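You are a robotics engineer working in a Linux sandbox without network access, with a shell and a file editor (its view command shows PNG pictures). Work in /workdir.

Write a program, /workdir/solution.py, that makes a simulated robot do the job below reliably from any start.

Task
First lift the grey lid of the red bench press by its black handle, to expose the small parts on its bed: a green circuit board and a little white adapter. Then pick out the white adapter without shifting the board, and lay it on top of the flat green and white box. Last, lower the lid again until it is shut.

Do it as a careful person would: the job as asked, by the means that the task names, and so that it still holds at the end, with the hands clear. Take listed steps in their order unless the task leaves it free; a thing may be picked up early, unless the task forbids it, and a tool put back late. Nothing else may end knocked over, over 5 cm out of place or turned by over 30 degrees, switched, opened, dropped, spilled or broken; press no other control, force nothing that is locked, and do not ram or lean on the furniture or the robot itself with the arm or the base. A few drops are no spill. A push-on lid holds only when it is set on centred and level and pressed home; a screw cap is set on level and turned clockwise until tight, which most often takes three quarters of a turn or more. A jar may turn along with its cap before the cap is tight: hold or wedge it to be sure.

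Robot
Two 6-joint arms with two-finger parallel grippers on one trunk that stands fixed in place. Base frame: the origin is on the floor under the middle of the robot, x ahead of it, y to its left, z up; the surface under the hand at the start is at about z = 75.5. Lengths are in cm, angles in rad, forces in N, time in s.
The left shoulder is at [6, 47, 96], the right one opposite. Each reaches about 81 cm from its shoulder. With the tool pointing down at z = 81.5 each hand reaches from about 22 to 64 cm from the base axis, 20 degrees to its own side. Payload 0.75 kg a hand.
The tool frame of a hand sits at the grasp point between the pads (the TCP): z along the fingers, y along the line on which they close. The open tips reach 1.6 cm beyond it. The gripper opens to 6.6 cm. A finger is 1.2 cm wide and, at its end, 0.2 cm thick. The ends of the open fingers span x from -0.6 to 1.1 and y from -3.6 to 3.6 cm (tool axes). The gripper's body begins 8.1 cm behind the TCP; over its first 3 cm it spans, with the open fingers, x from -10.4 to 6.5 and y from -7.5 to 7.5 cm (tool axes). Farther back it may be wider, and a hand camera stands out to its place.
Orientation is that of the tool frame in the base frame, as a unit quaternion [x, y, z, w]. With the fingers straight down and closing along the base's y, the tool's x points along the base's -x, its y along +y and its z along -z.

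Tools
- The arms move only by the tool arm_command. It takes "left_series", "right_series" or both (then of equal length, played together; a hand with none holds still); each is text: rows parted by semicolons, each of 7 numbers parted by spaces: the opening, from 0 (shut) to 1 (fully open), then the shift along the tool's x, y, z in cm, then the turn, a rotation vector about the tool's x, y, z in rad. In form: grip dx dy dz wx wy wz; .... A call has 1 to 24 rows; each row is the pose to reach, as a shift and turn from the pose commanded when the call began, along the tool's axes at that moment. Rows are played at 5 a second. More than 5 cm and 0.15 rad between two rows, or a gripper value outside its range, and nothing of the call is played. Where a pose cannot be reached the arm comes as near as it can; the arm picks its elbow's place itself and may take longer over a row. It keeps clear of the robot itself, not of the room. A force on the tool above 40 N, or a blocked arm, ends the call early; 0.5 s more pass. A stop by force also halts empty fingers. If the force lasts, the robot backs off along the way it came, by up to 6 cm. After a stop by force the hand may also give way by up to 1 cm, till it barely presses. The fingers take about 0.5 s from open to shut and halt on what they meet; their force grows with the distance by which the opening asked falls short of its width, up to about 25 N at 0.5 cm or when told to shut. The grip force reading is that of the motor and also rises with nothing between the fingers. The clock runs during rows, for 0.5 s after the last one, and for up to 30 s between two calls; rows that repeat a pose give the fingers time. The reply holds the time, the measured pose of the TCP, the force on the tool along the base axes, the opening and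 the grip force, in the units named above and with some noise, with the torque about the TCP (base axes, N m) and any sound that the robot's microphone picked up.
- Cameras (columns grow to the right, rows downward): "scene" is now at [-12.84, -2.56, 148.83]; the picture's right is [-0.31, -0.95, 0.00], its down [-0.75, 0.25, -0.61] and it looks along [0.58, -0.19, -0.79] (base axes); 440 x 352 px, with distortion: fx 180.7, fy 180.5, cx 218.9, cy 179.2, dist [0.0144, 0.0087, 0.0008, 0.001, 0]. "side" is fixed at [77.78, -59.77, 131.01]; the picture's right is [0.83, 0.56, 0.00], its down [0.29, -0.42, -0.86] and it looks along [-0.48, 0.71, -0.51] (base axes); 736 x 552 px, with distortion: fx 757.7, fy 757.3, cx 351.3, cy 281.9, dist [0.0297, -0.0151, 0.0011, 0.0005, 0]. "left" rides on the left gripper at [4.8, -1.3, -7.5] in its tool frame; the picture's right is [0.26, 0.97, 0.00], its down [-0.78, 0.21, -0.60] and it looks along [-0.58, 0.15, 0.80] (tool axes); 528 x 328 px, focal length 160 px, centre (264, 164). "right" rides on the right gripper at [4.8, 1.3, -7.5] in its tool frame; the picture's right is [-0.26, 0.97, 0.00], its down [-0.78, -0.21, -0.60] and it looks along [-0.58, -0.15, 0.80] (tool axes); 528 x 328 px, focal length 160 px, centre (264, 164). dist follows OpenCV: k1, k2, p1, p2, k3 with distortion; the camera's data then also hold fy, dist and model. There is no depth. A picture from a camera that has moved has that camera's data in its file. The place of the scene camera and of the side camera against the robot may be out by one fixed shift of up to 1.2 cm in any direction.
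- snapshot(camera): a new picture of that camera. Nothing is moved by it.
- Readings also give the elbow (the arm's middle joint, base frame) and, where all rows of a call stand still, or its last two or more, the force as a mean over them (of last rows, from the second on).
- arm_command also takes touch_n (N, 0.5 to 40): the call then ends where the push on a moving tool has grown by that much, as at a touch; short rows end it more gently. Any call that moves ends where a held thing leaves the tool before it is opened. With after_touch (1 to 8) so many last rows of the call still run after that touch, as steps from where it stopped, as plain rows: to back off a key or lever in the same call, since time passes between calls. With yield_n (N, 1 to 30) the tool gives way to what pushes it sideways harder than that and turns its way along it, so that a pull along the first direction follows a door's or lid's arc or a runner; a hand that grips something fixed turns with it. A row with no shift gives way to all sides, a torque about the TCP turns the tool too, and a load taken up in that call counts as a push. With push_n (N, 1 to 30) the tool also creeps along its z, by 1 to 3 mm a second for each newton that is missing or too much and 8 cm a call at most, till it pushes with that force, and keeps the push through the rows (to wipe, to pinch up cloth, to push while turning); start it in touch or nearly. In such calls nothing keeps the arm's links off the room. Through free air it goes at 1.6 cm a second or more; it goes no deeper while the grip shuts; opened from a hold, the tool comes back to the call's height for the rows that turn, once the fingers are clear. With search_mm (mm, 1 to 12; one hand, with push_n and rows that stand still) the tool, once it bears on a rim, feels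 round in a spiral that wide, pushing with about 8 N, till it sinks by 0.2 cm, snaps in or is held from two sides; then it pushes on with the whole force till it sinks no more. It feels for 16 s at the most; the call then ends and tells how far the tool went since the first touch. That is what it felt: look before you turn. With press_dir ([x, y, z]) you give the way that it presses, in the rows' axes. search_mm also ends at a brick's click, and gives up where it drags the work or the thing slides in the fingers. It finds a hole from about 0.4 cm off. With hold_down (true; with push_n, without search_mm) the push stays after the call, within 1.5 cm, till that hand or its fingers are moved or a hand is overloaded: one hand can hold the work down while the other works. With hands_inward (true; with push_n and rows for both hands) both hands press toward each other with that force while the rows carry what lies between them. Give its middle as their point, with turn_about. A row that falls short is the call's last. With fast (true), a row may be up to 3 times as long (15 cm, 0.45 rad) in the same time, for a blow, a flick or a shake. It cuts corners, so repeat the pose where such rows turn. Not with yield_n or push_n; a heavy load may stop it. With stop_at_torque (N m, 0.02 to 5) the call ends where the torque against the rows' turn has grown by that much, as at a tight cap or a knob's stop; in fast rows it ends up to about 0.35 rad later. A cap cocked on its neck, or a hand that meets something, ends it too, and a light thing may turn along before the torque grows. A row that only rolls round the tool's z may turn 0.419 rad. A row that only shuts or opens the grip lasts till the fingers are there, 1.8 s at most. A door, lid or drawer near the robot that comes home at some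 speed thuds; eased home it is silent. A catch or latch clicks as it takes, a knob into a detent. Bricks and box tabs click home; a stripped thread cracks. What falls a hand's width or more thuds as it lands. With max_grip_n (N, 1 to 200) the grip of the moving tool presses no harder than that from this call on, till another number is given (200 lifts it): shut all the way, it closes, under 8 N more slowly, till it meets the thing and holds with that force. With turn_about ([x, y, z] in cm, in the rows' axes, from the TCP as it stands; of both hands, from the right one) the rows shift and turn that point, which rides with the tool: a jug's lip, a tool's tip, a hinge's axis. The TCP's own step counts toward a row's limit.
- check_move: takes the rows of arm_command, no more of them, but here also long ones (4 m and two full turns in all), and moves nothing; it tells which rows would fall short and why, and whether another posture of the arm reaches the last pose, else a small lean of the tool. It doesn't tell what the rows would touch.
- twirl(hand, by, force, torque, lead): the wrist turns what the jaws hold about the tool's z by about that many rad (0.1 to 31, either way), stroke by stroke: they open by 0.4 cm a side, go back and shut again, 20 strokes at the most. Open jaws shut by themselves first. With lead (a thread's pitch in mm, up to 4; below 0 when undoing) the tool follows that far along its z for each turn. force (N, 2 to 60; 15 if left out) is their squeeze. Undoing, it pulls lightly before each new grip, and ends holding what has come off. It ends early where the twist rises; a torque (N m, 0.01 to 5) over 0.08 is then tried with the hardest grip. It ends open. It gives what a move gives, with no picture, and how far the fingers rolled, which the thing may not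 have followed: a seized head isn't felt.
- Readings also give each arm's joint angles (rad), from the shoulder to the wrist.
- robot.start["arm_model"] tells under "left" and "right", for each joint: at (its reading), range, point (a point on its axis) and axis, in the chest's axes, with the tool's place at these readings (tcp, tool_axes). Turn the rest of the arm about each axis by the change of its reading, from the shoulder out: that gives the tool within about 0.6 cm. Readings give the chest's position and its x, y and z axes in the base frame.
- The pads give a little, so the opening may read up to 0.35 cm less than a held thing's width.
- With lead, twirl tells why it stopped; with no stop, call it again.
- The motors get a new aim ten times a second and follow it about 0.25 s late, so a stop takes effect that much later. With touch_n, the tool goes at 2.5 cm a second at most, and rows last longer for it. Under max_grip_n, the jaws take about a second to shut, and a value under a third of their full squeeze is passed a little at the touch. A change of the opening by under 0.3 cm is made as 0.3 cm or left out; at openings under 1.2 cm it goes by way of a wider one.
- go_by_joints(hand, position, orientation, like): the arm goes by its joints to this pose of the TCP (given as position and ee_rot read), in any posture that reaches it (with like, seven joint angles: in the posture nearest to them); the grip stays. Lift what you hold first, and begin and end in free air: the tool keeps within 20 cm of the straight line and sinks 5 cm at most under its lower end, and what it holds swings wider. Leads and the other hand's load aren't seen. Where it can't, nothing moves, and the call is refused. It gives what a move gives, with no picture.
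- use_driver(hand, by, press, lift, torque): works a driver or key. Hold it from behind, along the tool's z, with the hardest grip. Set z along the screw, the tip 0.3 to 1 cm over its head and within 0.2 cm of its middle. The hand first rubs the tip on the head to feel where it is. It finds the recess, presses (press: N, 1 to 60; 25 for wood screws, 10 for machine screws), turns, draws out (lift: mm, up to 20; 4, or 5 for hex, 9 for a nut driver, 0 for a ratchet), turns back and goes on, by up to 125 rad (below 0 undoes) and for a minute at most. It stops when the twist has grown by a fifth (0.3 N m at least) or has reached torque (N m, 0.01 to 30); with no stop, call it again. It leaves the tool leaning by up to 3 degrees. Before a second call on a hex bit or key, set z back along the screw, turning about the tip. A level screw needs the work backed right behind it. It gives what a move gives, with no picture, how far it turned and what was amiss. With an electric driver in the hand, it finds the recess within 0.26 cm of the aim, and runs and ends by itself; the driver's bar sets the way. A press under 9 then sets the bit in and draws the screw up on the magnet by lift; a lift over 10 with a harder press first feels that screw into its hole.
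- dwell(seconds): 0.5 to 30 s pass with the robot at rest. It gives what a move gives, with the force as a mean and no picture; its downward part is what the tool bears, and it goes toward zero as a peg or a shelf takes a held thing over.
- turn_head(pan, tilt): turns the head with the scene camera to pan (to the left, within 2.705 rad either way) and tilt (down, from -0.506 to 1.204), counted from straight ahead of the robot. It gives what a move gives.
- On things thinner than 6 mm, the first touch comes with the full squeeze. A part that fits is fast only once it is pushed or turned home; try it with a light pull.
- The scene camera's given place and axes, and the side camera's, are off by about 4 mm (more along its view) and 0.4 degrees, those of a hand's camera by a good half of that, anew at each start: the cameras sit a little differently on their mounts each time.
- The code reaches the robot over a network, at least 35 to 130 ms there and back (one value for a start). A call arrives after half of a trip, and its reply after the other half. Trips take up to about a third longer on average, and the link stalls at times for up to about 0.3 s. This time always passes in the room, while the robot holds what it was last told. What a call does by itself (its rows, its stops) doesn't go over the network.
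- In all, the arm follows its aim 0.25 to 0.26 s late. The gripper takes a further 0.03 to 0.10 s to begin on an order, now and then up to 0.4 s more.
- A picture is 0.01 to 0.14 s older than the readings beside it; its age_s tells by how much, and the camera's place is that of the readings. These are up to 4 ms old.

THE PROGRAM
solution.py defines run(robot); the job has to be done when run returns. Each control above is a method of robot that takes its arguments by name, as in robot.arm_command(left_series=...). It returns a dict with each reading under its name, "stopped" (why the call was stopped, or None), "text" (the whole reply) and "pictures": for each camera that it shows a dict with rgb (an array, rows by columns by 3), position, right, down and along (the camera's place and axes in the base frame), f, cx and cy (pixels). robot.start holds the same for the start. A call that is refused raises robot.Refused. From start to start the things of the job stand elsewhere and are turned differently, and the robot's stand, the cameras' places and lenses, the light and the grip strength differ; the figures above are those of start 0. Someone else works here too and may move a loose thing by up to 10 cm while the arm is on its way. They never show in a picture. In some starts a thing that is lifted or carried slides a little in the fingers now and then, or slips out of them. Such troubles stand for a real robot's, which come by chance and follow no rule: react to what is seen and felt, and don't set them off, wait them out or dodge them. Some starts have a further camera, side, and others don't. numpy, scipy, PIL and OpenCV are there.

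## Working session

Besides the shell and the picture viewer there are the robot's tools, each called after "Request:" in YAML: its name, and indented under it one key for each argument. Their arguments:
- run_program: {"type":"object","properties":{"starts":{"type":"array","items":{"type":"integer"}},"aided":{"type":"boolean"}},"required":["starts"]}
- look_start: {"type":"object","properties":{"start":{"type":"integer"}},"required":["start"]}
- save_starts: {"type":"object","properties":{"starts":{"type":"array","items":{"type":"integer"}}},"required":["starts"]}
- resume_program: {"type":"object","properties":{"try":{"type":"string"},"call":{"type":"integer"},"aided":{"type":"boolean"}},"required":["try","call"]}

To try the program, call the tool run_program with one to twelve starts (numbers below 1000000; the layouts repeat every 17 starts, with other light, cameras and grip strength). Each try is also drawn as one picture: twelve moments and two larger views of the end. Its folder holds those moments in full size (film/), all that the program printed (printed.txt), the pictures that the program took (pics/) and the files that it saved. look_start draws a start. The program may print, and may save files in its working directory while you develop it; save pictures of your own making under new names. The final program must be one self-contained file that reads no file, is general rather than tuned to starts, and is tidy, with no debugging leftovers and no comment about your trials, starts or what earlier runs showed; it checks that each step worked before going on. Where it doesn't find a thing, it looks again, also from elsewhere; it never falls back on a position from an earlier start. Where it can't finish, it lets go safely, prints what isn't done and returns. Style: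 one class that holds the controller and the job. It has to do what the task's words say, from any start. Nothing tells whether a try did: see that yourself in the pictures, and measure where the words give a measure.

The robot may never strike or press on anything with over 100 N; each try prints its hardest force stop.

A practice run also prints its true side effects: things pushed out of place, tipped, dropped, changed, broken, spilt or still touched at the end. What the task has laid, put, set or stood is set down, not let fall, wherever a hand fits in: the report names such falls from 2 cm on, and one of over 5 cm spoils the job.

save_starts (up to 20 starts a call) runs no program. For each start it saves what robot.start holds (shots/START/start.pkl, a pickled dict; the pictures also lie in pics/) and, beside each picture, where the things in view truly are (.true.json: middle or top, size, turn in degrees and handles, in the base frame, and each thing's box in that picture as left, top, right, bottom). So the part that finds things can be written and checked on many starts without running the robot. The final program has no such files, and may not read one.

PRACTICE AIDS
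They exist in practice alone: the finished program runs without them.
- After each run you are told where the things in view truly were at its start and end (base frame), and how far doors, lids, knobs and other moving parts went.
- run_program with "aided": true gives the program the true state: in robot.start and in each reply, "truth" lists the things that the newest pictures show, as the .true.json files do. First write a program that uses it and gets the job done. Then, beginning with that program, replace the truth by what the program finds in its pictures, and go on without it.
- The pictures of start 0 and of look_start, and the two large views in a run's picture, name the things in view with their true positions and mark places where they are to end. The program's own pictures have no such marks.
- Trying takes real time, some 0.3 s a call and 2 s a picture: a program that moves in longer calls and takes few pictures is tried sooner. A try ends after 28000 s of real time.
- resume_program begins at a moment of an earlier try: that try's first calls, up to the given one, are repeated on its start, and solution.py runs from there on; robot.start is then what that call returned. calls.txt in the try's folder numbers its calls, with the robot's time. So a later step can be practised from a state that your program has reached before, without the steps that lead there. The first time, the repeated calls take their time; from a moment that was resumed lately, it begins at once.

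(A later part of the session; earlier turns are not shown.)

```bash
cd /workdir; ls; cat job.py
```

```text
__pycache__
an1.py
an2.py
an3.py
an4.py
an5.py
an6.py
an7.py
ba.pkl
ba.py
ba2.py
cam.py
dev.py
job.py
lv.py
mont.py
ov.py
pics
runs
shots
show_truth.py
solution.py
start0
t1.py
t2.py
t3.py
v
views.pkl
vis.py
xlib.py
"""Open the bench press, lay the white adapter on the green and white box, and shut the press.

Lengths are in cm and angles in rad. A pose is a pair (position, axes as columns). The press frame has
its origin in the middle of the hinge, x towards the back of the press, y along the hinge and z up.

The arm's readings are off by several degrees, so the press serves as a gauge: its edges are fitted in
the hand camera's pictures, and these fits teach the program where the hand truly is.
"""
from types import SimpleNamespace

import cv2
import numpy as np
from scipy.spatial.transform import Rotation

X, Y, Z = np.eye(3)
DEG = np.pi / 180


def unit(v):
    return v / np.linalg.norm(v, axis=-1, keepdims=True)


def turn(vector):
    return cv2.Rodrigues(np.asarray(vector, float))[0]


def turn_of(matrix):
    return Rotation.from_matrix(matrix).as_rotvec()


def chain(a, b):
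    return a[0] + a[1] @ b[0], a[1] @ b[1]


def inverse(a):
    return -a[0] @ a[1], a[1].T


def shifted(pose, by):
    return pose[0] + by[:3], turn(by[3:6]) @ pose[1]


def offset(pose, origin):
    return np.r_[pose[0] - origin[0], turn_of(pose[1] @ origin[1].T)]


class Unfinished(Exception):
    """The job cannot go on."""


class PressJob:
    # The press, as boxes (low corner, high corner, material) and the middle line of its bow handle.
    WOOD, RED, DARK, GREY, BLACK = range(5)
    COLOURS = np.array([(150, 120, 85), (135, 55, 50), (45, 45, 48), (150, 150, 152), (25, 25, 25)], float)
    DESK_Z, BED_Z = -3.7, -1.72
    BASE_PARTS = [((-10.18, -10, -3.0), (0.72, 10, -1.95), RED),
                  ((-9.61, -9.03, -1.95), (-1.04, 9.03, BED_Z), DARK),
                  ((-0.7, 9.1, -1.95), (0.72, 9.87, 0.57), RED),
                  ((-0.7, -9.87, -1.95), (0.72, -9.1, 0.57), RED),
                  ((-11.52, -9.6, -3.54), (-10.18, -4.55, -1.96), DARK)]
    LID_PARTS = [((-2.39, -8.7, -0.53), (0.4, 8.7, 0.42), GREY),
                 ((-9.54, -4.69, -0.53), (-2.39, 4.69, 0.42), GREY),
                 ((-9.54, 6.27, -0.53), (-2.39, 8.7, 0.42), GREY),
                 ((-9.54, -8.7, -0.53), (-2.39, -6.27, 0.42), GREY)]
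    BAR, BAR_RADIUS = np.array([-8.27, 0, 3.64]), 0.47
    BOW = np.array([(-8.27, s * y, z) for s in (1, -1)
                    for y, z in [(4.01, 0.42), (4.01, 2.51), (3.86, 3.07), (3.45, 3.49), (2.88, 3.64)][::s]])
    STRIP, STRIP_WIDTH = np.array([-8.1, 7.48, -0.15]), 2.43
    SHUT, OPEN = -0.012, 1.92

    # The fingers in the tool frame, y counted outwards from the pad: a hull, and the outlines of the tips.
    FINGER = np.array([(0.9, 0, 1.7), (-0.5, 0, 1.7), (0.9, 0.4, 1.7), (-2.2, 0, -6.2), (2.9, 0.3, -5),
                       (2.9, 2.6, -5), (1.5, 1.6, -2.5), (2.7, 2.6, -6.6), (-2.2, 2.6, -6.2), (2.7, 0.3, -6.6)])
    TIP_OUTLINES = np.array([[(1.3, 0.7, -0.4), (0.8, 0.1, 1.66), (-0.13, 0, 1.46), (-1.08, 0, -3)],
                             [(1.34, 0.7, -0.4), (0.85, 0, 1.65), (-0.19, 0, 1.64), (-0.56, 0, -3)]])
    TIP = np.array([0.3, 0, 1.55])
    FULL_GAP = 6.6

    JOINTS = [0, 1, 3, 4, 5, 6]
    SHOULDER, ELBOW, WRIST = 1, 2, 4
    JOINT_PLAY = np.array([0.002, 0.008, 0.007, 0.004, 0.004, 0.005])

    def __init__(self, robot):
        self.robot = robot
        self.random = np.random.default_rng(0)
        self.arms = {hand: self.make_arm(hand) for hand in ("left", "right")}
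        self.arm = self.arms["right"]
        self.press = None
        self.lid = self.SHUT

    # ---------------------------------------------------------------- kinematics

    def make_arm(self, hand):
        start = self.robot.start
        model = start["arm_model"][hand]
        chest = np.array(start["chest position"]), np.array(start["chest axes"]).T
        tool = np.array(model["tcp"]), Rotation.from_matrix(np.array(model["tool_axes"]).T).as_matrix()
        read = np.array(start[hand + "_position"]), Rotation.from_quat(start[hand + "_ee_rot"]).as_matrix()
        mount = chain(inverse(read), self.camera_pose(start["pictures"][hand]))
        rest = np.array(model["at"])[self.JOINTS]
        return SimpleNamespace(
            hand=hand, side=1 if hand == "right" else -1, rest=rest, tool=chain(chest, tool),
            limits=np.array(model["range"])[self.JOINTS].T,
            points=np.array(model["point"])[self.JOINTS] @ chest[1].T + chest[0],
            axes=unit(np.array(model["axis"])[self.JOINTS]) @ chest[1].T,
            q=rest.copy(), aim=rest.copy(), command=rest.copy(), peak=rest.copy(), heading=np.zeros(6),
            trim=np.zeros(6), sag=0.03, travel=0.0, mount=mount, eye=mount, fixes=[],
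            opening=self.FULL_GAP, gap=start[hand + "_finger_gap"])

    def forward(self, q):
        """The tool's pose as it would be read at these joint angles, and its Jacobian."""
        arm, link = self.arm, (np.zeros(3), np.eye(3))
        points, axes = np.empty((6, 3)), np.empty((6, 3))
        for i, (point, axis, angle) in enumerate(zip(arm.points, arm.axes, q - arm.rest)):
            points[i], axes[i] = link[0] + link[1] @ point, link[1] @ axis
            spin = turn(axis * angle)
            link = chain(link, (point - spin @ point, spin))
        pose = chain(link, arm.tool)
        return pose, np.hstack([np.cross(axes, pose[0] - points), axes]).T

    def solve(self, pose, q):
        """Joint angles near q at which the tool is read at this pose, or None."""
        weights = np.array([1, 1, 1, 20, 20, 20])
        for _ in range(40):
            reached, jacobian = self.forward(q)
            miss, jacobian = offset(pose, reached) * weights, jacobian * weights[:, None]
            if np.linalg.norm(miss) < 0.005:
                return q
            step = np.linalg.solve(jacobian.T @ jacobian + 0.1 * np.eye(6), jacobian.T @ miss)
            q = np.clip(q + step * min(1, 0.4 / np.abs(step).max()), *self.arm.limits)
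        return None

    def joints_for(self, pose, q=None):
        """Joint angles that truly bring the tool to this pose, or None."""
        q = self.arm.q if q is None else q
        for _ in range(2):
            error = self.reading_error(q)[0]
            q = self.solve(shifted(pose, -error), q)
            if q is None:
                return None
        return q

    def true_pose(self, q=None):
        q = self.arm.q if q is None else q
        return shifted(self.forward(q)[0], self.reading_error(q)[0])

    # ---------------------------------------------------------------- how far the readings are off

    def error_sources(self, q):
        """How each lasting source of error (joint zeros, tool, place of the press) moves the tool."""
        (position, axes), jacobian = self.forward(q)
        middle = position if self.press is None else self.press[0]
        place = np.zeros((6, 4))
        place[:3, :3] = 1.5 * np.eye(3)
        place[:, 3] = 0.05 * np.r_[np.cross(Z, position - middle), Z]
        tool = np.kron(np.diag([0.3, 0.01]), axes)
        return SimpleNamespace(q=q, travel=self.arm.travel, jacobian=jacobian,
                               lasting=np.hstack([jacobian * [0.01, 0.01, 0.015, 0.05, 0.05, 0.07], tool, place]))

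    @staticmethod
    def error_covariance(a, b):
        nearness = np.exp(-0.5 * np.sum((a.q - b.q) ** 2) / 0.5 ** 2)
        freshness = np.exp(-abs(a.travel - b.travel) / 0.5)
        slack = np.array([0.001, 0.002, 0.002, 0.006, 0.006, 0.004])
        return (a.lasting @ b.lasting.T + nearness * np.diag([0.15] * 3 + [0.006] * 3) ** 2
                + freshness * (a.jacobian * slack) @ (b.jacobian * slack).T)

    def reading_error(self, q):
        """Mean and covariance of the true tool pose's offset from the read one (Gaussian process)."""
        arm, here = self.arm, self.error_sources(q)
        covariance = self.error_covariance(here, here)
        if not arm.fixes:
            return np.zeros(6), covariance
        link = np.hstack([self.error_covariance(here, fix) for fix in arm.fixes])
        gain = link @ arm.precision
        return gain @ np.concatenate([fix.error for fix in arm.fixes]), covariance - gain @ link.T

    def add_fix(self, view, tool, covariance):
        arm, fix = self.arm, self.error_sources(view.q)
        fix.error = offset(tool, self.forward(view.q)[0])
        fix.noise = covariance + np.diag([0.04] * 3 + [0.003] * 3) ** 2
        arm.fixes.append(fix)
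        arm.precision = np.linalg.inv(np.block([[self.error_covariance(a, b) + (a is b) * a.noise
                                                 for b in arm.fixes] for a in arm.fixes]))

    # ---------------------------------------------------------------- moving

    def lag(self, q, heading):
        """How far each joint comes to rest from its command, after moving in this direction."""
        lag = -heading * self.JOINT_PLAY
        if heading[self.SHOULDER] < 0:
            lag[self.SHOULDER] = self.arm.sag * self.lever(q)
        return lag

    def lever(self, q):
        return np.linalg.norm((self.forward(q)[0][0] - self.arm.points[self.SHOULDER])[:2]) / 60

    def lead(self, aim):
        """The joint command that takes up the joints' friction on the way to this aim."""
        arm = self.arm
        moved = aim - arm.peak
        going = (moved * arm.heading > 0) | (np.abs(moved) > 0.003)
        arm.heading = np.where(going, np.sign(moved), arm.heading)
        arm.peak = np.where(going, aim, arm.peak)
        arm.aim = aim
        return aim - self.lag(aim, arm.heading)

    def between(self, start, end, pace):
        """Even steps in joint space, none of which moves the tool by much more than pace."""
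        for count in range(1, 400):
            steps = [start + (end - start) * k / count for k in range(count + 1)]
            poses = [self.forward(q)[0] for q in steps]
            moves = np.array([offset(a, b) for a, b in zip(poses, poses[1:])]).reshape(-1, 2, 3)
            if (np.linalg.norm(moves, axis=2).max(axis=0) <= (pace, min(0.14, pace / 15))).all():
                return steps[1:]
        raise Unfinished("the arm has no smooth way to its next pose")

    def play(self, aims, pace=4.0, hold=0, **options):
        """Send the arm through these joint angles. Returns why it was stopped, or None."""
        arm, rows = self.arm, []
        last = arm.command
        for goal in aims:
            for aim in self.between(arm.aim, goal, pace):
                command = self.lead(aim)
                rows += self.between(last, command, 4.8)
                last = command
        rows += [last] * hold
        for first in range(0, len(rows), 24):
            origin, text = inverse(self.forward(arm.command)[0]), []
            for q in rows[first:first + 24]:
                position, axes = chain(origin, self.forward(q)[0])
                text.append(" ".join(f"{n:.5f}" for n in (arm.opening / self.FULL_GAP, *position, *turn_of(axes))))
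                arm.command = q
            reply = self.robot.arm_command(**{arm.hand + "_series": ";".join(text)}, **options)
            self.read(reply)
            if reply["stopped"]:
                arm.aim, arm.peak, arm.command = arm.q.copy(), arm.q.copy(), arm.q.copy()
                arm.heading, arm.trim = np.zeros(6), np.zeros(6)
                return reply["stopped"]
        return None

    def read(self, reply):
        arm = self.arm
        q = np.array(reply[arm.hand + "_joint angles"])[self.JOINTS]
        arm.travel += np.abs(q - arm.q).max()
        arm.q, arm.gap = q, reply[arm.hand + "_finger_gap"]

    def move(self, *poses, pace=4.0, **options):
        """Move through true poses of the tool. Returns why the arm was stopped, or None."""
        arm, aims = self.arm, []
        q = arm.q
        for pose in poses:
            q = self.joints_for(pose, q)
            if q is None:
                raise Unfinished("a pose is out of the arm's reach")
            aims.append(q)
        arm.trim = arm.trim * np.exp(-np.abs(q - arm.q).max() / 0.3)
        return self.play([aim + arm.trim for aim in aims], pace, **options)

    def travel(self, *poses, pace=4.0):
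        """Move through free air, and learn from it how much the shoulder sags when it lifts."""
        arm, before = self.arm, self.arm.q
        stopped = self.move(*poses, pace=pace)
        if not stopped and arm.heading[self.SHOULDER] < 0 and arm.q[self.SHOULDER] < before[self.SHOULDER] - 0.015:
            arm.sag = np.clip((arm.q - arm.command)[self.SHOULDER] / self.lever(arm.q), 0.01, 0.08)
        return stopped

    def settle(self, pose, within=0.15, tries=4):
        """Correct the arm until its readings put the tool at this place. Returns the miss."""
        arm = self.arm
        for attempt in range(tries + 1):
            miss = offset(pose, self.true_pose())
            if np.linalg.norm(miss[:3]) < within or attempt == tries:
                return np.linalg.norm(miss[:3])
            weights = np.array([1, 1, 1, 4, 4, 4])
            jacobian = self.forward(arm.q)[1] * weights[:, None]
            damping = np.full(6, 10.0)
            for _ in range(2):
                step = np.linalg.solve(jacobian.T @ jacobian + np.diag(damping), jacobian.T @ (miss * weights))
                if step[self.SHOULDER] * arm.heading[self.SHOULDER] < 0 and abs(step[self.SHOULDER]) < 0.01:
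                    damping[self.SHOULDER] = 1e7
            arm.trim = arm.trim + step
            self.play([arm.aim + step], pace=2.0)

    def set_fingers(self, opening, hold=3, **options):
        self.arm.opening = opening
        return self.play([], hold=hold, **options)

    # ---------------------------------------------------------------- cameras

    @staticmethod
    def camera_pose(picture):
        axes = np.column_stack([picture["right"], picture["down"], picture["along"]])
        return np.array(picture["position"], float), Rotation.from_matrix(axes).as_matrix()

    def make_view(self, picture):
        image = picture["rgb"].astype(np.float32)
        return SimpleNamespace(image=image, pose=self.camera_pose(picture), hidden=np.zeros(image.shape[:2], bool),
                               focus=np.array([picture["f"], picture.get("fy", picture["f"])]),
                               centre=np.array([picture["cx"], picture["cy"]]) - 0.5, dist=picture.get("dist"))

    def scene_view(self):
        return self.make_view(self.robot.snapshot(camera="scene")["pictures"]["scene"])

    def hand_view(self):
        """A picture of the hand's camera, with its true pose as far as known and the fingers masked."""
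        arm = self.arm
        view = self.make_view(self.robot.snapshot(camera=arm.hand)["pictures"][arm.hand])
        q = self.solve(chain(view.pose, inverse(arm.mount)), arm.q)
        view.q = arm.q = arm.q if q is None else q
        view.pose = chain(self.true_pose(), arm.eye)
< truncated lines 344-409 >
...-4 * e) - edges.pixels) * edges.normals).sum(1) / 1e-4
                                        for e in np.eye(len(x))])
            step = np.zeros(len(x))
            for i in range(8):
                trust = weights / (1 + ((misses - jacobian @ step) / max(reach * 0.7 ** i, 0.6)) ** 2) ** 2 / 2
                information = jacobian.T @ (jacobian * trust[:, None])
                step = np.linalg.solve(information + stiffness, jacobian.T @ (trust * misses) - stiffness @ x)
            x = x + step
        matched = (np.abs(misses - jacobian @ step) < 0.8) & (weights > 0.2)
        return SimpleNamespace(x=x, information=information, quality=matched.mean(), matched=matched, edges=edges)

    def calibrate_eye(self, view):
        """Find how the camera sits on the hand from the outlines of the open fingertips."""
        arm, points, tangents = self.arm, [], []
        for side, outline in zip((-arm.side, arm.side), self.TIP_OUTLINES):
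            corners = (outline + Y * arm.gap / 2) * (1, side, 1)
            for a, b, count in zip(corners, corners[1:], (14, 6, 14)):
                points += list(np.linspace(0.85 * a + 0.15 * b, 0.15 * a + 0.85 * b, count))
                tangents += [unit(b - a) * side] * count
        points, tangents = np.array(points), np.array(tangents)

        def expect(x):
            pixels, normals = self.edge_normals(view, points, tangents, shifted(arm.mount, x))
            return SimpleNamespace(pixels=pixels, normals=normals, contrast=unit(np.ones_like(points)),
                                   pixels_at=lambda y: self.project(view, points, shifted(arm.mount, y)))

        fit = self.fit_edges(view, expect, np.zeros(6), np.diag([0.25] * 3 + [0.004] * 3) ** 2, (9, 6, 4, 2, 2))
        if fit.quality > 0.6:
            arm.eye = shifted(arm.mount, fit.x)
        return fit.quality > 0.6

    # ---------------------------------------------------------------- seeing the press

    def cast(self, origin, rays, lid):
        """Distance to the press and its rough colour along rays given in its frame."""
        distance = np.full(len(rays), np.inf)
        material, upward = np.full(len(rays), self.WOOD), np.ones(len(rays))
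        swing = turn(Y * lid)
        for parts, axes in ((self.BASE_PARTS, np.eye(3)), (self.LID_PARTS, swing)):
            start, local = origin @ axes, rays @ axes + 1e-12
            for low, high, kind in parts:
                to_low, to_high = (low - start) / local, (high - start) / local
                entries = np.minimum(to_low, to_high)
                entry, face = entries.max(1), entries.argmax(1)
                hit = (entry < np.maximum(to_low, to_high).min(1)) & (entry > 0) & (entry < distance)
                distance[hit], material[hit] = entry[hit], kind
                upward[hit] = -axes[2, face[hit]] * np.sign(local[hit, face[hit]])
                material[hit & (face == 2) & (local[:, 2] > 0)] = self.DARK
        bow = self.BOW @ swing.T - origin
        for a, b in zip(bow, bow[1:]):
            along = unit(b - a)
            cosine = rays @ along
            run = np.clip((cosine * (rays @ a) - along @ a) / (1 + 1e-9 - cosine ** 2), 0, np.linalg.norm(b - a))
            nearest = a + run[:, None] * along
            depth = (nearest * rays).sum(1)
            hit = ((nearest ** 2).sum(1) - depth ** 2 < self.BAR_RADIUS ** 2) & (depth > 0) & (depth - 0.5 < distance)
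            distance[hit], material[hit], upward[hit] = depth[hit] - self.BAR_RADIUS, self.BLACK, 1
        return distance, self.COLOURS[material] * (0.55 + 0.45 * upward[:, None])

    @staticmethod
    def box_edges(low, high):
        corners = [np.where(bits, high, low) for bits in np.ndindex(2, 2, 2)]
        return [(corners[i], corners[i | bit]) for bit in (1, 2, 4) for i in range(8) if not i & bit]

    @staticmethod
    def dots(lines, spacing):
        """Points along lines, their directions and the numbers of their lines."""
        starts, ends = np.array(lines).transpose(1, 0, 2)
        counts = np.maximum((np.linalg.norm(ends - starts, axis=1) / spacing).astype(int), 1)
        line = np.repeat(np.arange(len(lines)), counts)
        share = np.concatenate([(np.arange(n) + 0.5) / n for n in counts])[:, None]
        return starts[line] + share * (ends - starts)[line], unit(ends - starts)[line], line

    def press_edges(self, view, camera, lid):
        """The press's edge points that stand out for a camera whose pose is given in the press frame."""
        swing = turn(Y * lid)
        fixed = [line for low, high, _ in self.BASE_PARTS for line in self.box_edges(low, high)]
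        swinging = [line for low, high, _ in self.LID_PARTS for line in self.box_edges(low, high)]
        for a, b in zip(self.BOW, self.BOW[1:]):
            across = unit(np.cross(b - a, camera[0] @ swing - a)) * self.BAR_RADIUS
            swinging += [(a + across, b + across), (a - across, b - across)]
        points, tangents, line = self.dots(fixed + [(swing @ a, swing @ b) for a, b in swinging], 0.3)
        keep = self.in_sight(view, self.project(view, points, camera))
        points, tangents, on_lid = points[keep], tangents[keep], line[keep] >= len(fixed)
        pixels, normals = self.edge_normals(view, points, tangents, camera)
        sight = points - camera[0]
        aside = unit(np.cross(sight, tangents) + 1e-12)
        aside /= ((self.project(view, points + 0.02 * aside, camera) - pixels) * normals).sum(1, keepdims=True) / 0.02
        rays = unit(np.vstack([sight + pixel * aside for pixel in (-2.2, -0.15, 0.15, 2.2)]))
        distance, colours = self.cast(camera[0], rays, lid)
        distance, colours = distance.reshape(4, -1), colours.reshape(4, -1, 3)
        steps = np.linalg.norm(np.diff(colours, axis=0), axis=2)
        keep = ((distance[1:3].min(0) > np.linalg.norm(sight, axis=1) - 0.7)
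                & (steps[1] > 30) & (steps[0] < 10) & (steps[2] < 10))
        return SimpleNamespace(points=points[keep], on_lid=on_lid[keep], pixels=pixels[keep], normals=normals[keep],
                               contrast=unit((colours[2] - colours[1])[keep]))

    def fit_press(self, view, lid, spread):
        """Fit the hand's true pose and the lid's angle, which is about lid, to a hand view."""
        tool, to_press = self.true_pose(view.q), inverse(self.press)
        prior = np.diag([0.05] * 3 + [0.003] * 3 + [spread]) ** 2
        prior[:6, :6] += 2 * self.reading_error(view.q)[1]

        def camera(x):
            return chain(to_press, chain(shifted(tool, x), self.arm.eye))

        def expect(x):
            edges = self.press_edges(view, camera(x), lid + x[6])
            edges.pixels_at = lambda y: self.project(
                view, np.where(edges.on_lid[:, None], edges.points @ turn(Y * (x[6] - y[6])), edges.points), camera(y))
            return edges

        best = None
        for guess in self.promising_guesses(view, expect, prior):
            fit = self.fit_edges(view, expect, guess, prior, (6, 4, 3, 2, 2))
            if fit and fit.matched.sum() > 50:
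                fit.tool, fit.lid = shifted(tool, fit.x), lid + fit.x[6]
                fit.lid_seen = fit.matched[fit.edges.on_lid].sum() / max(fit.edges.on_lid.sum(), 30)
                fit.score = fit.quality + 0.3 * fit.lid_seen - 0.003 * fit.x @ np.linalg.solve(prior, fit.x)
                best = fit if best is None or fit.score > best.score else best
        return best

    def see_press(self, view, *lids, spread=0.03):
        """Learn the hand's true pose from a view, and which of these angles the lid is near. True if seen."""
        fits = [fit for fit in (self.fit_press(view, lid, spread) for lid in lids) if fit]
        fit = max(fits, key=lambda f: f.score, default=None)
        self.last_fit = fit
        if fit is None or fit.quality < 0.55:
            return False
        covariance = np.linalg.inv(fit.information + np.diag(1 / np.array([3] * 3 + [0.2] * 3 + [spread]) ** 2))
        self.add_fix(view, fit.tool, covariance[:6, :6])
        self.lid, view.pose = fit.lid, chain(fit.tool, self.arm.eye)
        return True

    def look(self, *lids, spread=0.03):
        return self.see_press(self.hand_view(), *(lids or [self.lid]), spread=spread)

    def promising_guesses(self, view, expect, prior, count=4):
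        """Draw parameters from the prior and keep those that lay the edges on the picture's gradients."""
        edges, guesses = expect(np.zeros(len(prior))), [np.zeros(len(prior))]
        if len(edges.pixels) < 12:
            return guesses
        root, some = np.linalg.cholesky(prior), slice(None, None, 1 + len(edges.pixels) // 200)
        spread = np.median(np.sqrt(sum((edges.pixels_at(column) - edges.pixels) ** 2 for column in root.T).sum(1)))
        if spread < 3:
            return guesses
        smooth = cv2.GaussianBlur(view.image, (0, 0), 2.0)
        slopes = [cv2.Sobel(smooth, -1, dx, 1 - dx) / 8 for dx in (1, 0)]
        scale = ~view.hidden[..., None] / (np.sqrt((slopes[0] ** 2 + slopes[1] ** 2).sum(2, keepdims=True)) + 4)
        slopes = [(slope * scale).astype(np.float32) for slope in slopes]

        def scores(draws):
            pixels = np.array([edges.pixels_at(x)[some] for x in draws])
            across = sum(self.sample(slope, pixels) * edges.normals[some, i, None] for i, slope in enumerate(slopes))
            return (across * edges.contrast[some]).sum(2).mean(1)

        draws = self.random.normal(size=(int(min(spread * 120, 3000)), len(prior))) @ root.T
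        draws = draws[np.argsort(-scores(draws))[:20]]
        for width in (0.3, 0.15, 0.08):
            tries = draws[:, None] + self.random.normal(size=(len(draws), 40, len(prior))) @ root.T * width
            tries[:, 0] = draws
            marks = scores(tries.reshape(-1, len(prior))).reshape(len(draws), -1)
            draws = tries[np.arange(len(draws)), marks.argmax(1)][np.argsort(-marks.max(1))][:max(len(draws) // 2, count)]
        return guesses + list(draws)

    def press_candidates(self, view, desk):
        """Poses of a shut press on the desk that match a scene view's colours, the best first."""
        features = np.dstack([view.image.mean(2), 2.5 * (view.image[..., 0] - view.image[..., 1]),
                              2.5 * (view.image[..., 1] - view.image[..., 2])])
        features = cv2.GaussianBlur(features, (0, 0), 0.5)
        grid = np.stack(np.meshgrid(np.arange(-11.5, 4, 0.8), np.arange(-10, 10.1, 0.8), [0.0]), -1).reshape(-1, 3)
        found = []

        def match(middle, yaw, shifts):
            axes = turn(Z * yaw)
            origin = (view.pose[0] - middle) @ axes
            rays = unit(grid - origin)
            distance, colours = self.cast(origin, rays, self.SHUT)
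            distance = np.minimum(distance, (self.DESK_Z - origin[2]) / rays[:, 2])
            model = np.column_stack([colours.mean(1), -2.5 * np.diff(colours, axis=1)])
            points = (origin + rays * distance[:, None]) @ axes.T + middle
            seen = self.sample(features, self.project(view, points + shifts[:, None]))
            model, seen = model - model.mean(0), seen - seen.mean(1, keepdims=True)
            score = (seen * model).sum((1, 2)) / np.sqrt((model ** 2).sum() * ((seen ** 2).sum((1, 2)) + 1e4))
            return score.max(), middle + shifts[score.argmax()], yaw

        def square(half, step):
            line = np.arange(-half, half + 0.01, step)
            return np.stack(np.meshgrid(line, line, [0.0]), -1).reshape(-1, 3)

        for x in (42, 56, 70):
            for y in range(-42, 43, 14):
                found.append(max((match(np.array([x, y, desk - self.DESK_Z]), yaw, square(7, 1))
                                  for yaw in np.arange(-48, 49, 12) * DEG), key=lambda m: m[0]))
        found = [max((match(middle, yaw + twist, square(1.2, 0.3)) for twist in np.arange(-8, 9, 2) * DEG),
                     key=lambda m: m[0]) for _, middle, yaw in sorted(found, key=lambda m: -m[0])[:4]]
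        return sorted(found, key=lambda m: -m[0])

    # ---------------------------------------------------------------- poses of the hand

    @staticmethod
    def tool_pose(point, along, closing, at):
        """The pose that lays the tool's point at on a point, the fingers pointing and closing as given."""
        closing = unit(closing - along * (along @ closing))
        axes = np.column_stack([np.cross(closing, along), closing, along])
        return point - axes @ at, axes

    def lookout(self, lean):
        along = turn(-Y * lean) @ -Z
        return chain(self.press, self.tool_pose(np.array([-5.0, 0, 0]), along, Y, np.array([2.3, 0, 17])))

    def handle_pose(self, lid, lean, depth):
        """Fingers across the handle's bar, their tips so deep beyond its middle."""
        side, forward, tilt = self.arm.side, turn(-Y * lean), min(0.3 + 0.5 * lean, 0.49)
        along = forward @ (0, side * np.sin(tilt), -np.cos(tilt))
        bar = turn(Y * lid) @ self.BAR - 1.2 * side * Y
        return chain(self.press, self.tool_pose(bar, along, -side * forward @ X, self.TIP - Z * depth))

    def bar_in_hand(self):
        """The lid's angle and the depth of the grip, if the bar lies between the fingers."""
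        position, axes = chain(inverse(self.press), self.true_pose())
        tip, along = (position + axes @ self.TIP) * (1, 0, 1), axes[:, 2] * (1, 0, 1)
        depth = np.roots([along @ along, -2 * tip @ along, tip @ tip - self.BAR @ self.BAR]).real.max()
        bar = tip - depth * along
        return np.arctan2(np.cross(self.BAR, bar)[1], self.BAR @ bar), depth

    def strip_pose(self, lid, lean, depth=0.3):
        """Fingers on both sides of the lid's outer strip, which can swivel between them."""
        lean += (50 * DEG - lean) * np.clip(1 - lid / (80 * DEG), 0, 1)
        strip = turn(Y * lid) @ (self.STRIP * (1, -self.arm.side, 1))
        return chain(self.press, self.tool_pose(strip, turn(-Y * lean) @ -Z, Y, self.TIP - Z * depth))

    @staticmethod
    def arc(start, end):
        return np.linspace(start, end, int(abs(end - start) / (7 * DEG)) + 2)[1:]

    def ease(self, poses):
        """How well the arm does at these poses: below 0 its elbow or wrist is nearly straight."""
        q, worst = self.arm.q, np.inf
        for pose in poses:
            q = self.joints_for(pose, q)
            if q is None:
                return -np.inf
            worst = min(worst, q[self.ELBOW] - 0.75, q[self.WRIST] - 0.28, np.min(np.abs(q - self.arm.limits)) - 0.1)
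        return worst

    def choose(self, options, poses_of, enough=0.05):
        """The first option whose poses the arm takes with ease, or else the easiest."""
        scores = []
        for option in options:
            scores.append(self.ease(poses_of(option)))
            if scores[-1] > enough:
                return option
        if max(scores) < -0.3:
            raise Unfinished("the arm does not reach that far")
        return options[int(np.argmax(scores))]
```

```bash
cd /workdir; cat solution.py; cat dev.py lv.py mont.py ov.py
```

```text
import sys
sys.path.insert(0,'/workdir')
from job import *
from dev import Proxy
np.set_printoptions(precision=2,suppress=True,linewidth=150)
def run(robot):
    R=Proxy(robot);J=PressJob(R);R.job=J
    try: work(R,J)
    finally: R.save()
def work(R,J):
    J.arm=J.arms['left'];J.travel(J.tool_pose(np.array([30,32,106.]),-Z,Y,np.zeros(3)))
    J.arm=arm=J.arms['right']
    c=J.press_candidates(J.make_view(R.start['pictures']['scene']),75.5)[0];J.press=c[1],turn(Z*c[2])
    def look(tag,*lids,spread=0.03,strip=False,quiet=False):
        R.tag_=tag;f=J.look(*lids,spread=spread)
        F=[d for d in R.log if 'right_wrist_force' in d][-1];t=R.truth['press lid']['now']
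        tool=chain(inverse(J.press),J.true_pose());tip=(tool[0]+tool[1]@J.TIP)@turn(Y*t*DEG);b=J.bar_in_hand()
        if not quiet or not f: print(tag,'ok' if f else 'FAIL',J.last_fit and round(J.last_fit.quality,2),'lid %.1f'%(J.lid/DEG),t,'gap',J.arm.gap,'F %.0f'%np.linalg.norm(F['right_wrist_force']),'el %.2f'%arm.q[2],tip if strip else 'hand %.1f d %.2f y %.1f'%(b[0]/DEG,b[1],tip[1]),F['stopped'] and 'STOP' or '');return t
    J.travel(J.lookout(25*DEG));J.calibrate_eye(J.hand_view());look('first',quiet=True)
    top=92.5*DEG
    room=lambda l:float(np.clip((118-(top+l)/DEG)*0.13-0.3,-0.3,0.7))
    lean=J.choose(np.arange(8,28.1,1)*DEG,lambda l:[J.handle_pose(0,l,0.8),J.handle_pose(top,l,room(l))],0.03);d=room(lean);print(lean/DEG,d)
    H=lambda t,d:J.handle_pose(t,lean,d)
    arm.opening=3.0
    J.travel(H(0,-8));look('pre9',quiet=True)
    J.travel(H(0,-2.2));J.settle(H(0,-2.2));look('pre3',quiet=True)
    J.move(H(0,0.8),pace=1.5);J.settle(H(0,0.8))
    J.set_fingers(0,max_grip_n=10)
    mid=58*DEG
    J.move(*[H(t,0.8) for t in J.arc(0,mid)],pace=1.2);look('held',J.bar_in_hand()[0])
    J.set_fingers(1.4);J.settle(H(mid,d+0.15),0.1);look('set',J.bar_in_hand()[0])
    J.set_fingers(0.8,max_grip_n=4)
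    J.move(*[H(t,d+0.1) for t in J.arc(mid,80*DEG)],pace=0.8);look('80',J.bar_in_hand()[0])
    goal=80*DEG
    for k in range(3):
        a=J.bar_in_hand()[0]
        if a>top-1*DEG: break
        nxt=goal+min(top-a,top+4*DEG-goal)
        J.move(*[H(t,d) for t in J.arc(goal,nxt)],pace=0.5);goal=nxt;look('top',J.bar_in_hand()[0])
    arm.opening=1.5;p=H(goal,d);sh=-0.25*p[1][:,1];J.move((p[0]+sh,p[1]),pace=0.5,hold=4);look('opened',J.bar_in_hand()[0])
    for b in (0.6,1.2,3.5):
        p=H(goal,d-b);J.move((p[0]+sh,p[1]),pace=0.4);look('lift',J.lid+0.05,J.OPEN,spread=0.05)
    J.travel(H(goal,-7))
    arm.opening=3.3
    J.travel(J.lookout(35*DEG));look('open',J.OPEN,89*DEG,J.SHUT)
    th=J.lid
    if th<1: return
    lean=J.choose(np.arange(20,46,5)*DEG,lambda l:[J.strip_pose(t,l) for t in (th,1,0)],0.15);print(lean/DEG)
    P=lambda t,d=0.3:J.strip_pose(t,lean,d)
    J.travel(P(th,-6));look('rim6',quiet=True)
    J.travel(P(th,-1.8));J.settle(P(th,-1.8));look('rim2',quiet=True)
    J.settle(P(th,-1.8),0.1);J.move(P(th),pace=0.8);J.settle(P(th))
    J.set_fingers(0,max_grip_n=200);look('pinched',strip=True)
    for a,b,pace in ((th/DEG,60,1.2),(60,35,1.2),(35,12,1.0),(12,0,0.4)):
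        J.move(*[P(t) for t in J.arc(a*DEG,b*DEG)],pace=pace);look('down',b*DEG,spread=0.06,strip=True)
    J.set_fingers(3.2);look('let go',strip=True)
    J.move(P(0,-3),pace=1);J.travel(J.lookout(25*DEG));look('end',J.SHUT)
    print([(i,d['heard']) for i,d in enumerate(R.log) if d.get('heard')])
import pickle,time,numpy as np
class Proxy:
    """records every call; dev only"""
    def __init__(s,robot): s.r=robot;s.start=robot.start;s.Refused=robot.Refused;s.log=[];s.job=None;s.truth={}; s.note(robot.start)
    def note(s,r):
        for t in r.get('truth') or []: s.truth[t['name']]=t
    def __getattr__(s,name):
        def call(**kw):
            r=getattr(s.r,name)(**kw);s.note(r)
            d={k:v for k,v in r.items() if k not in('pictures','truth')};d['call']=name;d['kw']=kw;d['tag']=getattr(s,'tag_','')if 'tag_' in s.__dict__ else ''
            d['truth']={t['name']:t for t in r.get('truth') or [] if t['name'] in('press lid','battery box','white usb adapter','green circuit board','bonding press')}
            if r.get('pictures'): d['pictures']={c:dict(p) for c,p in r['pictures'].items()}
            J=s.job
            if J is not None:
                a=J.arm;d['job']=dict(hand=a.hand,aim=a.aim.copy(),command=a.command.copy(),q=a.q.copy(),gap=a.gap,press=J.press,lid=J.lid,eye=a.eye,fixes=list(a.fixes),precision=getattr(a,'precision',None),travel=a.travel,sag=a.sag)
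            s.log.append(d);return r
        return call
    def save(s): pickle.dump(dict(start={k:v for k,v in s.start.items()},log=s.log),open('log.pkl','wb'))
from mont import *
import sys,glob
def load(run):
    D=pickle.load(open(glob.glob(f'/workdir/runs/{run}*/log.pkl')[0],'rb'))
    return D['log'] if isinstance(D,dict) else D
def loadstart(run): return pickle.load(open(glob.glob(f'/workdir/runs/{run}*/log.pkl')[0],'rb'))['start']
def pics(L,cam): return [(d['tag'],d['pictures'][cam]) for d in L if 'pictures' in d and cam in d['pictures']]
import cv2,numpy as np,pickle
def mont(ims,cols,out,scale=1.0,labels=None):
    ims=[cv2.resize(i,None,fx=scale,fy=scale,interpolation=cv2.INTER_AREA if scale<1 else cv2.INTER_CUBIC) for i in ims]
    h=max(i.shape[0] for i in ims);w=max(i.shape[1] for i in ims)
    rows=(len(ims)+cols-1)//cols
    M=np.zeros((rows*h,cols*w,3),np.uint8)
    for k,i in enumerate(ims):
        r,c=divmod(k,cols);M[r*h:r*h+i.shape[0],c*w:c*w+i.shape[1]]=i
        cv2.putText(M,str(labels[k] if labels else k),(c*w+4,r*h+16),0,0.55,(255,255,0),2)
    cv2.imwrite(out,M[:,:,::-1])
def start(s): return pickle.load(open(f'/workdir/shots/{s}/start.pkl','rb'))
from job import *
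from lv import *
import types,copy
np.set_printoptions(precision=2,suppress=True,linewidth=200)
class Fake:
    def __init__(s,st): s.start=st;s.d=None
    def snapshot(s,camera): return s.d
def restore(run,i,L=None,st=None):
    L=L or load(run);st=st or loadstart(run)
    R=Fake(st);J=PressJob(R);d=L[i];j=d['job'];R.d=d
    J.arm=a=J.arms[j['hand']]
    for k in ('aim','command','q','gap','eye','fixes','precision','travel','sag'): setattr(a,k,copy.copy(j[k]))
    J.press=j['press'];J.lid=j['lid']
    return J
def draw(v,fit,scale=3,crop=None):
    im=cv2.resize(np.clip(v.image*1.6,0,255).astype(np.uint8),None,fx=scale,fy=scale,interpolation=cv2.INTER_CUBIC)
    if fit is not None:
        for p,m in zip(fit.edges.pixels,fit.matched):
            cv2.circle(im,tuple(((p+0.5)*scale).astype(int).tolist()),1,(0,255,0) if m else (255,0,255),-1)
    if crop: im=im[crop[1]*scale:crop[3]*scale,crop[0]*scale:crop[2]*scale]
    return im
```

```bash
cd /workdir; sed -n 275,350p job.py; ls runs; ls runs/010_start4*; ls start0 start0/pics; cat shots/0/pics/000_scene.true.json | head -c 3000
```

```text
            weights = np.array([1, 1, 1, 4, 4, 4])
            jacobian = self.forward(arm.q)[1] * weights[:, None]
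            damping = np.full(6, 10.0)
            for _ in range(2):
                step = np.linalg.solve(jacobian.T @ jacobian + np.diag(damping), jacobian.T @ (miss * weights))
                if step[self.SHOULDER] * arm.heading[self.SHOULDER] < 0 and abs(step[self.SHOULDER]) < 0.01:
                    damping[self.SHOULDER] = 1e7
            arm.trim = arm.trim + step
            self.play([arm.aim + step], pace=2.0)

    def set_fingers(self, opening, hold=3, **options):
        self.arm.opening = opening
        return self.play([], hold=hold, **options)

    # ---------------------------------------------------------------- cameras

    @staticmethod
    def camera_pose(picture):
        axes = np.column_stack([picture["right"], picture["down"], picture["along"]])
        return np.array(picture["position"], float), Rotation.from_matrix(axes).as_matrix()

    def make_view(self, picture):
        image = picture["rgb"].astype(np.float32)
        return SimpleNamespace(image=image, pose=self.camera_pose(picture), hidden=np.zeros(image.shape[:2], bool),
                               focus=np.array([picture["f"], picture.get("fy", picture["f"])]),
                               centre=np.array([picture["cx"], picture["cy"]]) - 0.5, dist=picture.get("dist"))

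    def scene_view(self):
        return self.make_view(self.robot.snapshot(camera="scene")["pictures"]["scene"])

    def hand_view(self):
        """A picture of the hand's camera, with its true pose as far as known and the fingers masked."""
        arm = self.arm
        view = self.make_view(self.robot.snapshot(camera=arm.hand)["pictures"][arm.hand])
        q = self.solve(chain(view.pose, inverse(arm.mount)), arm.q)
        view.q = arm.q = arm.q if q is None else q
        view.pose = chain(self.true_pose(), arm.eye)
        hidden = view.hidden.astype(np.uint8)
        for side in (1, -1):
            corners = self.project(view, (self.FINGER + Y * arm.gap / 2) * (1, side, 1), arm.eye)
            cv2.fillConvexPoly(hidden, cv2.convexHull(np.clip(corners, -3000, 3000).astype(np.int32)), 1)
        hidden[-28:] = 1
        view.hidden = cv2.dilate(hidden, np.ones((5, 5), np.uint8)) > 0
        return view

    @staticmethod
    def project(view, points, camera=None):
        position, axes = view.pose if camera is None else camera
        local = (points - position) @ axes
        xy = local[..., :2] / np.maximum(local[..., 2:], 0.05)
        if view.dist is not None:
            k1, k2, p1, p2, k3 = view.dist
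            xy = np.clip(xy, -3, 3)
            r = (xy ** 2).sum(-1, keepdims=True)
            xy = xy * (1 + r * (k1 + r * (k2 + r * k3)) + 2 * (xy @ (p2, p1))[..., None]) + r * (p2, p1)
        return xy * view.focus + view.centre

    @staticmethod
    def sample(image, pixels, smooth=cv2.INTER_LINEAR):
        pixels = np.clip(pixels, -9, 9999).astype(np.float32)
        return cv2.remap(image, pixels[..., 0], pixels[..., 1], smooth)

    def in_sight(self, view, pixels, margin=3):
        height, width = view.hidden.shape
        inside = ((pixels > margin) & (pixels < (width - 1 - margin, height - 1 - margin))).all(-1)
        inside[inside] = ~view.hidden[pixels[inside][:, 1].astype(int), pixels[inside][:, 0].astype(int)]
        return inside

    # ---------------------------------------------------------------- fitting edges

    def edge_normals(self, view, points, tangents, camera):
        pixels = self.project(view, points, camera)
        along = unit(self.project(view, points + 0.02 * tangents, camera) - pixels + 1e-12)
        return pixels, along[:, ::-1] * (-1, 1)

    def find_edges(self, view, edges, reach):
002_start3
003_start6
004_start2
004_start4
005_start12
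006_start12
007_start4
007_start7
008_start12
008_start15
009_start12
009_start15
010_start2
010_start3
010_start4
calls.txt
film
film.png
log.pkl
pics
printed.txt
solution.py
start0:
pics

start0/pics:
000_left.json
000_left.png
000_right.json
000_right.png
000_scene.json
000_scene.png
000_side.json
000_side.png
{"time_s": 0.0, "things": [{"name": "press lid", "centre": [53.9, -13.5, 79.2], "handles": [[50.5, -13.5, 82.8]], "moves": "turns", "axis": [0.0, 1.0, 0.0], "pivot": [58.7, -13.5, 79.2], "now": -0.7, "shut_open": [0.0, 110.0], "box": [182, 148, 218, 170]}, {"name": "battery box", "centre": [32.4, -7.3, 76.4], "size": [7.5, 11.0, 1.8], "yaw": -84.0, "tilt": 0, "foot_top_z": [75.5, 77.3], "box": [188, 186, 212, 211]}, {"name": "glue tin", "centre": [52.5, 1.5, 76.9], "size": [5.0, 5.0, 1.8], "yaw": -90.0, "tilt": 0, "foot_top_z": [76.0, 77.8], "box": [168, 166, 178, 175]}, {"name": "steel screw dish", "centre": [52.7, 10.0, 76.8], "size": [6.8, 6.6, 1.5], "yaw": 90.0, "tilt": 0, "foot_top_z": [76.0, 77.5], "box": [149, 168, 163, 179]}, {"name": "blue glue brush", "centre": [50.5, 23.1, 76.3], "size": [13.7, 0.7, 0.7], "yaw": 92.0, "tilt": 1, "foot_top_z": [75.9, 76.8], "box": [115, 181, 145, 189]}, {"name": "green circuit board", "centre": [53.4, -17.5, 77.6], "size": [6.2, 4.2, 0.3], "yaw": 90.0, "tilt": 0, "foot_top_z": [77.5, 77.8]}, {"name": "bonding press", "centre": [53.3, -13.5, 77.7], "size": [20.0, 12.4, 4.4], "yaw": -90.0, "tilt": 0, "foot_top_z": [75.5, 79.9], "box": [180, 147, 221, 174]}, {"name": "wireless charging pad", "centre": [53.0, -30.0, 77.0], "size": [10.0, 12.0, 3.0], "yaw": -90.0, "tilt": 0, "foot_top_z": [75.5, 78.4], "box": [218, 146, 242, 166]}]}
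```

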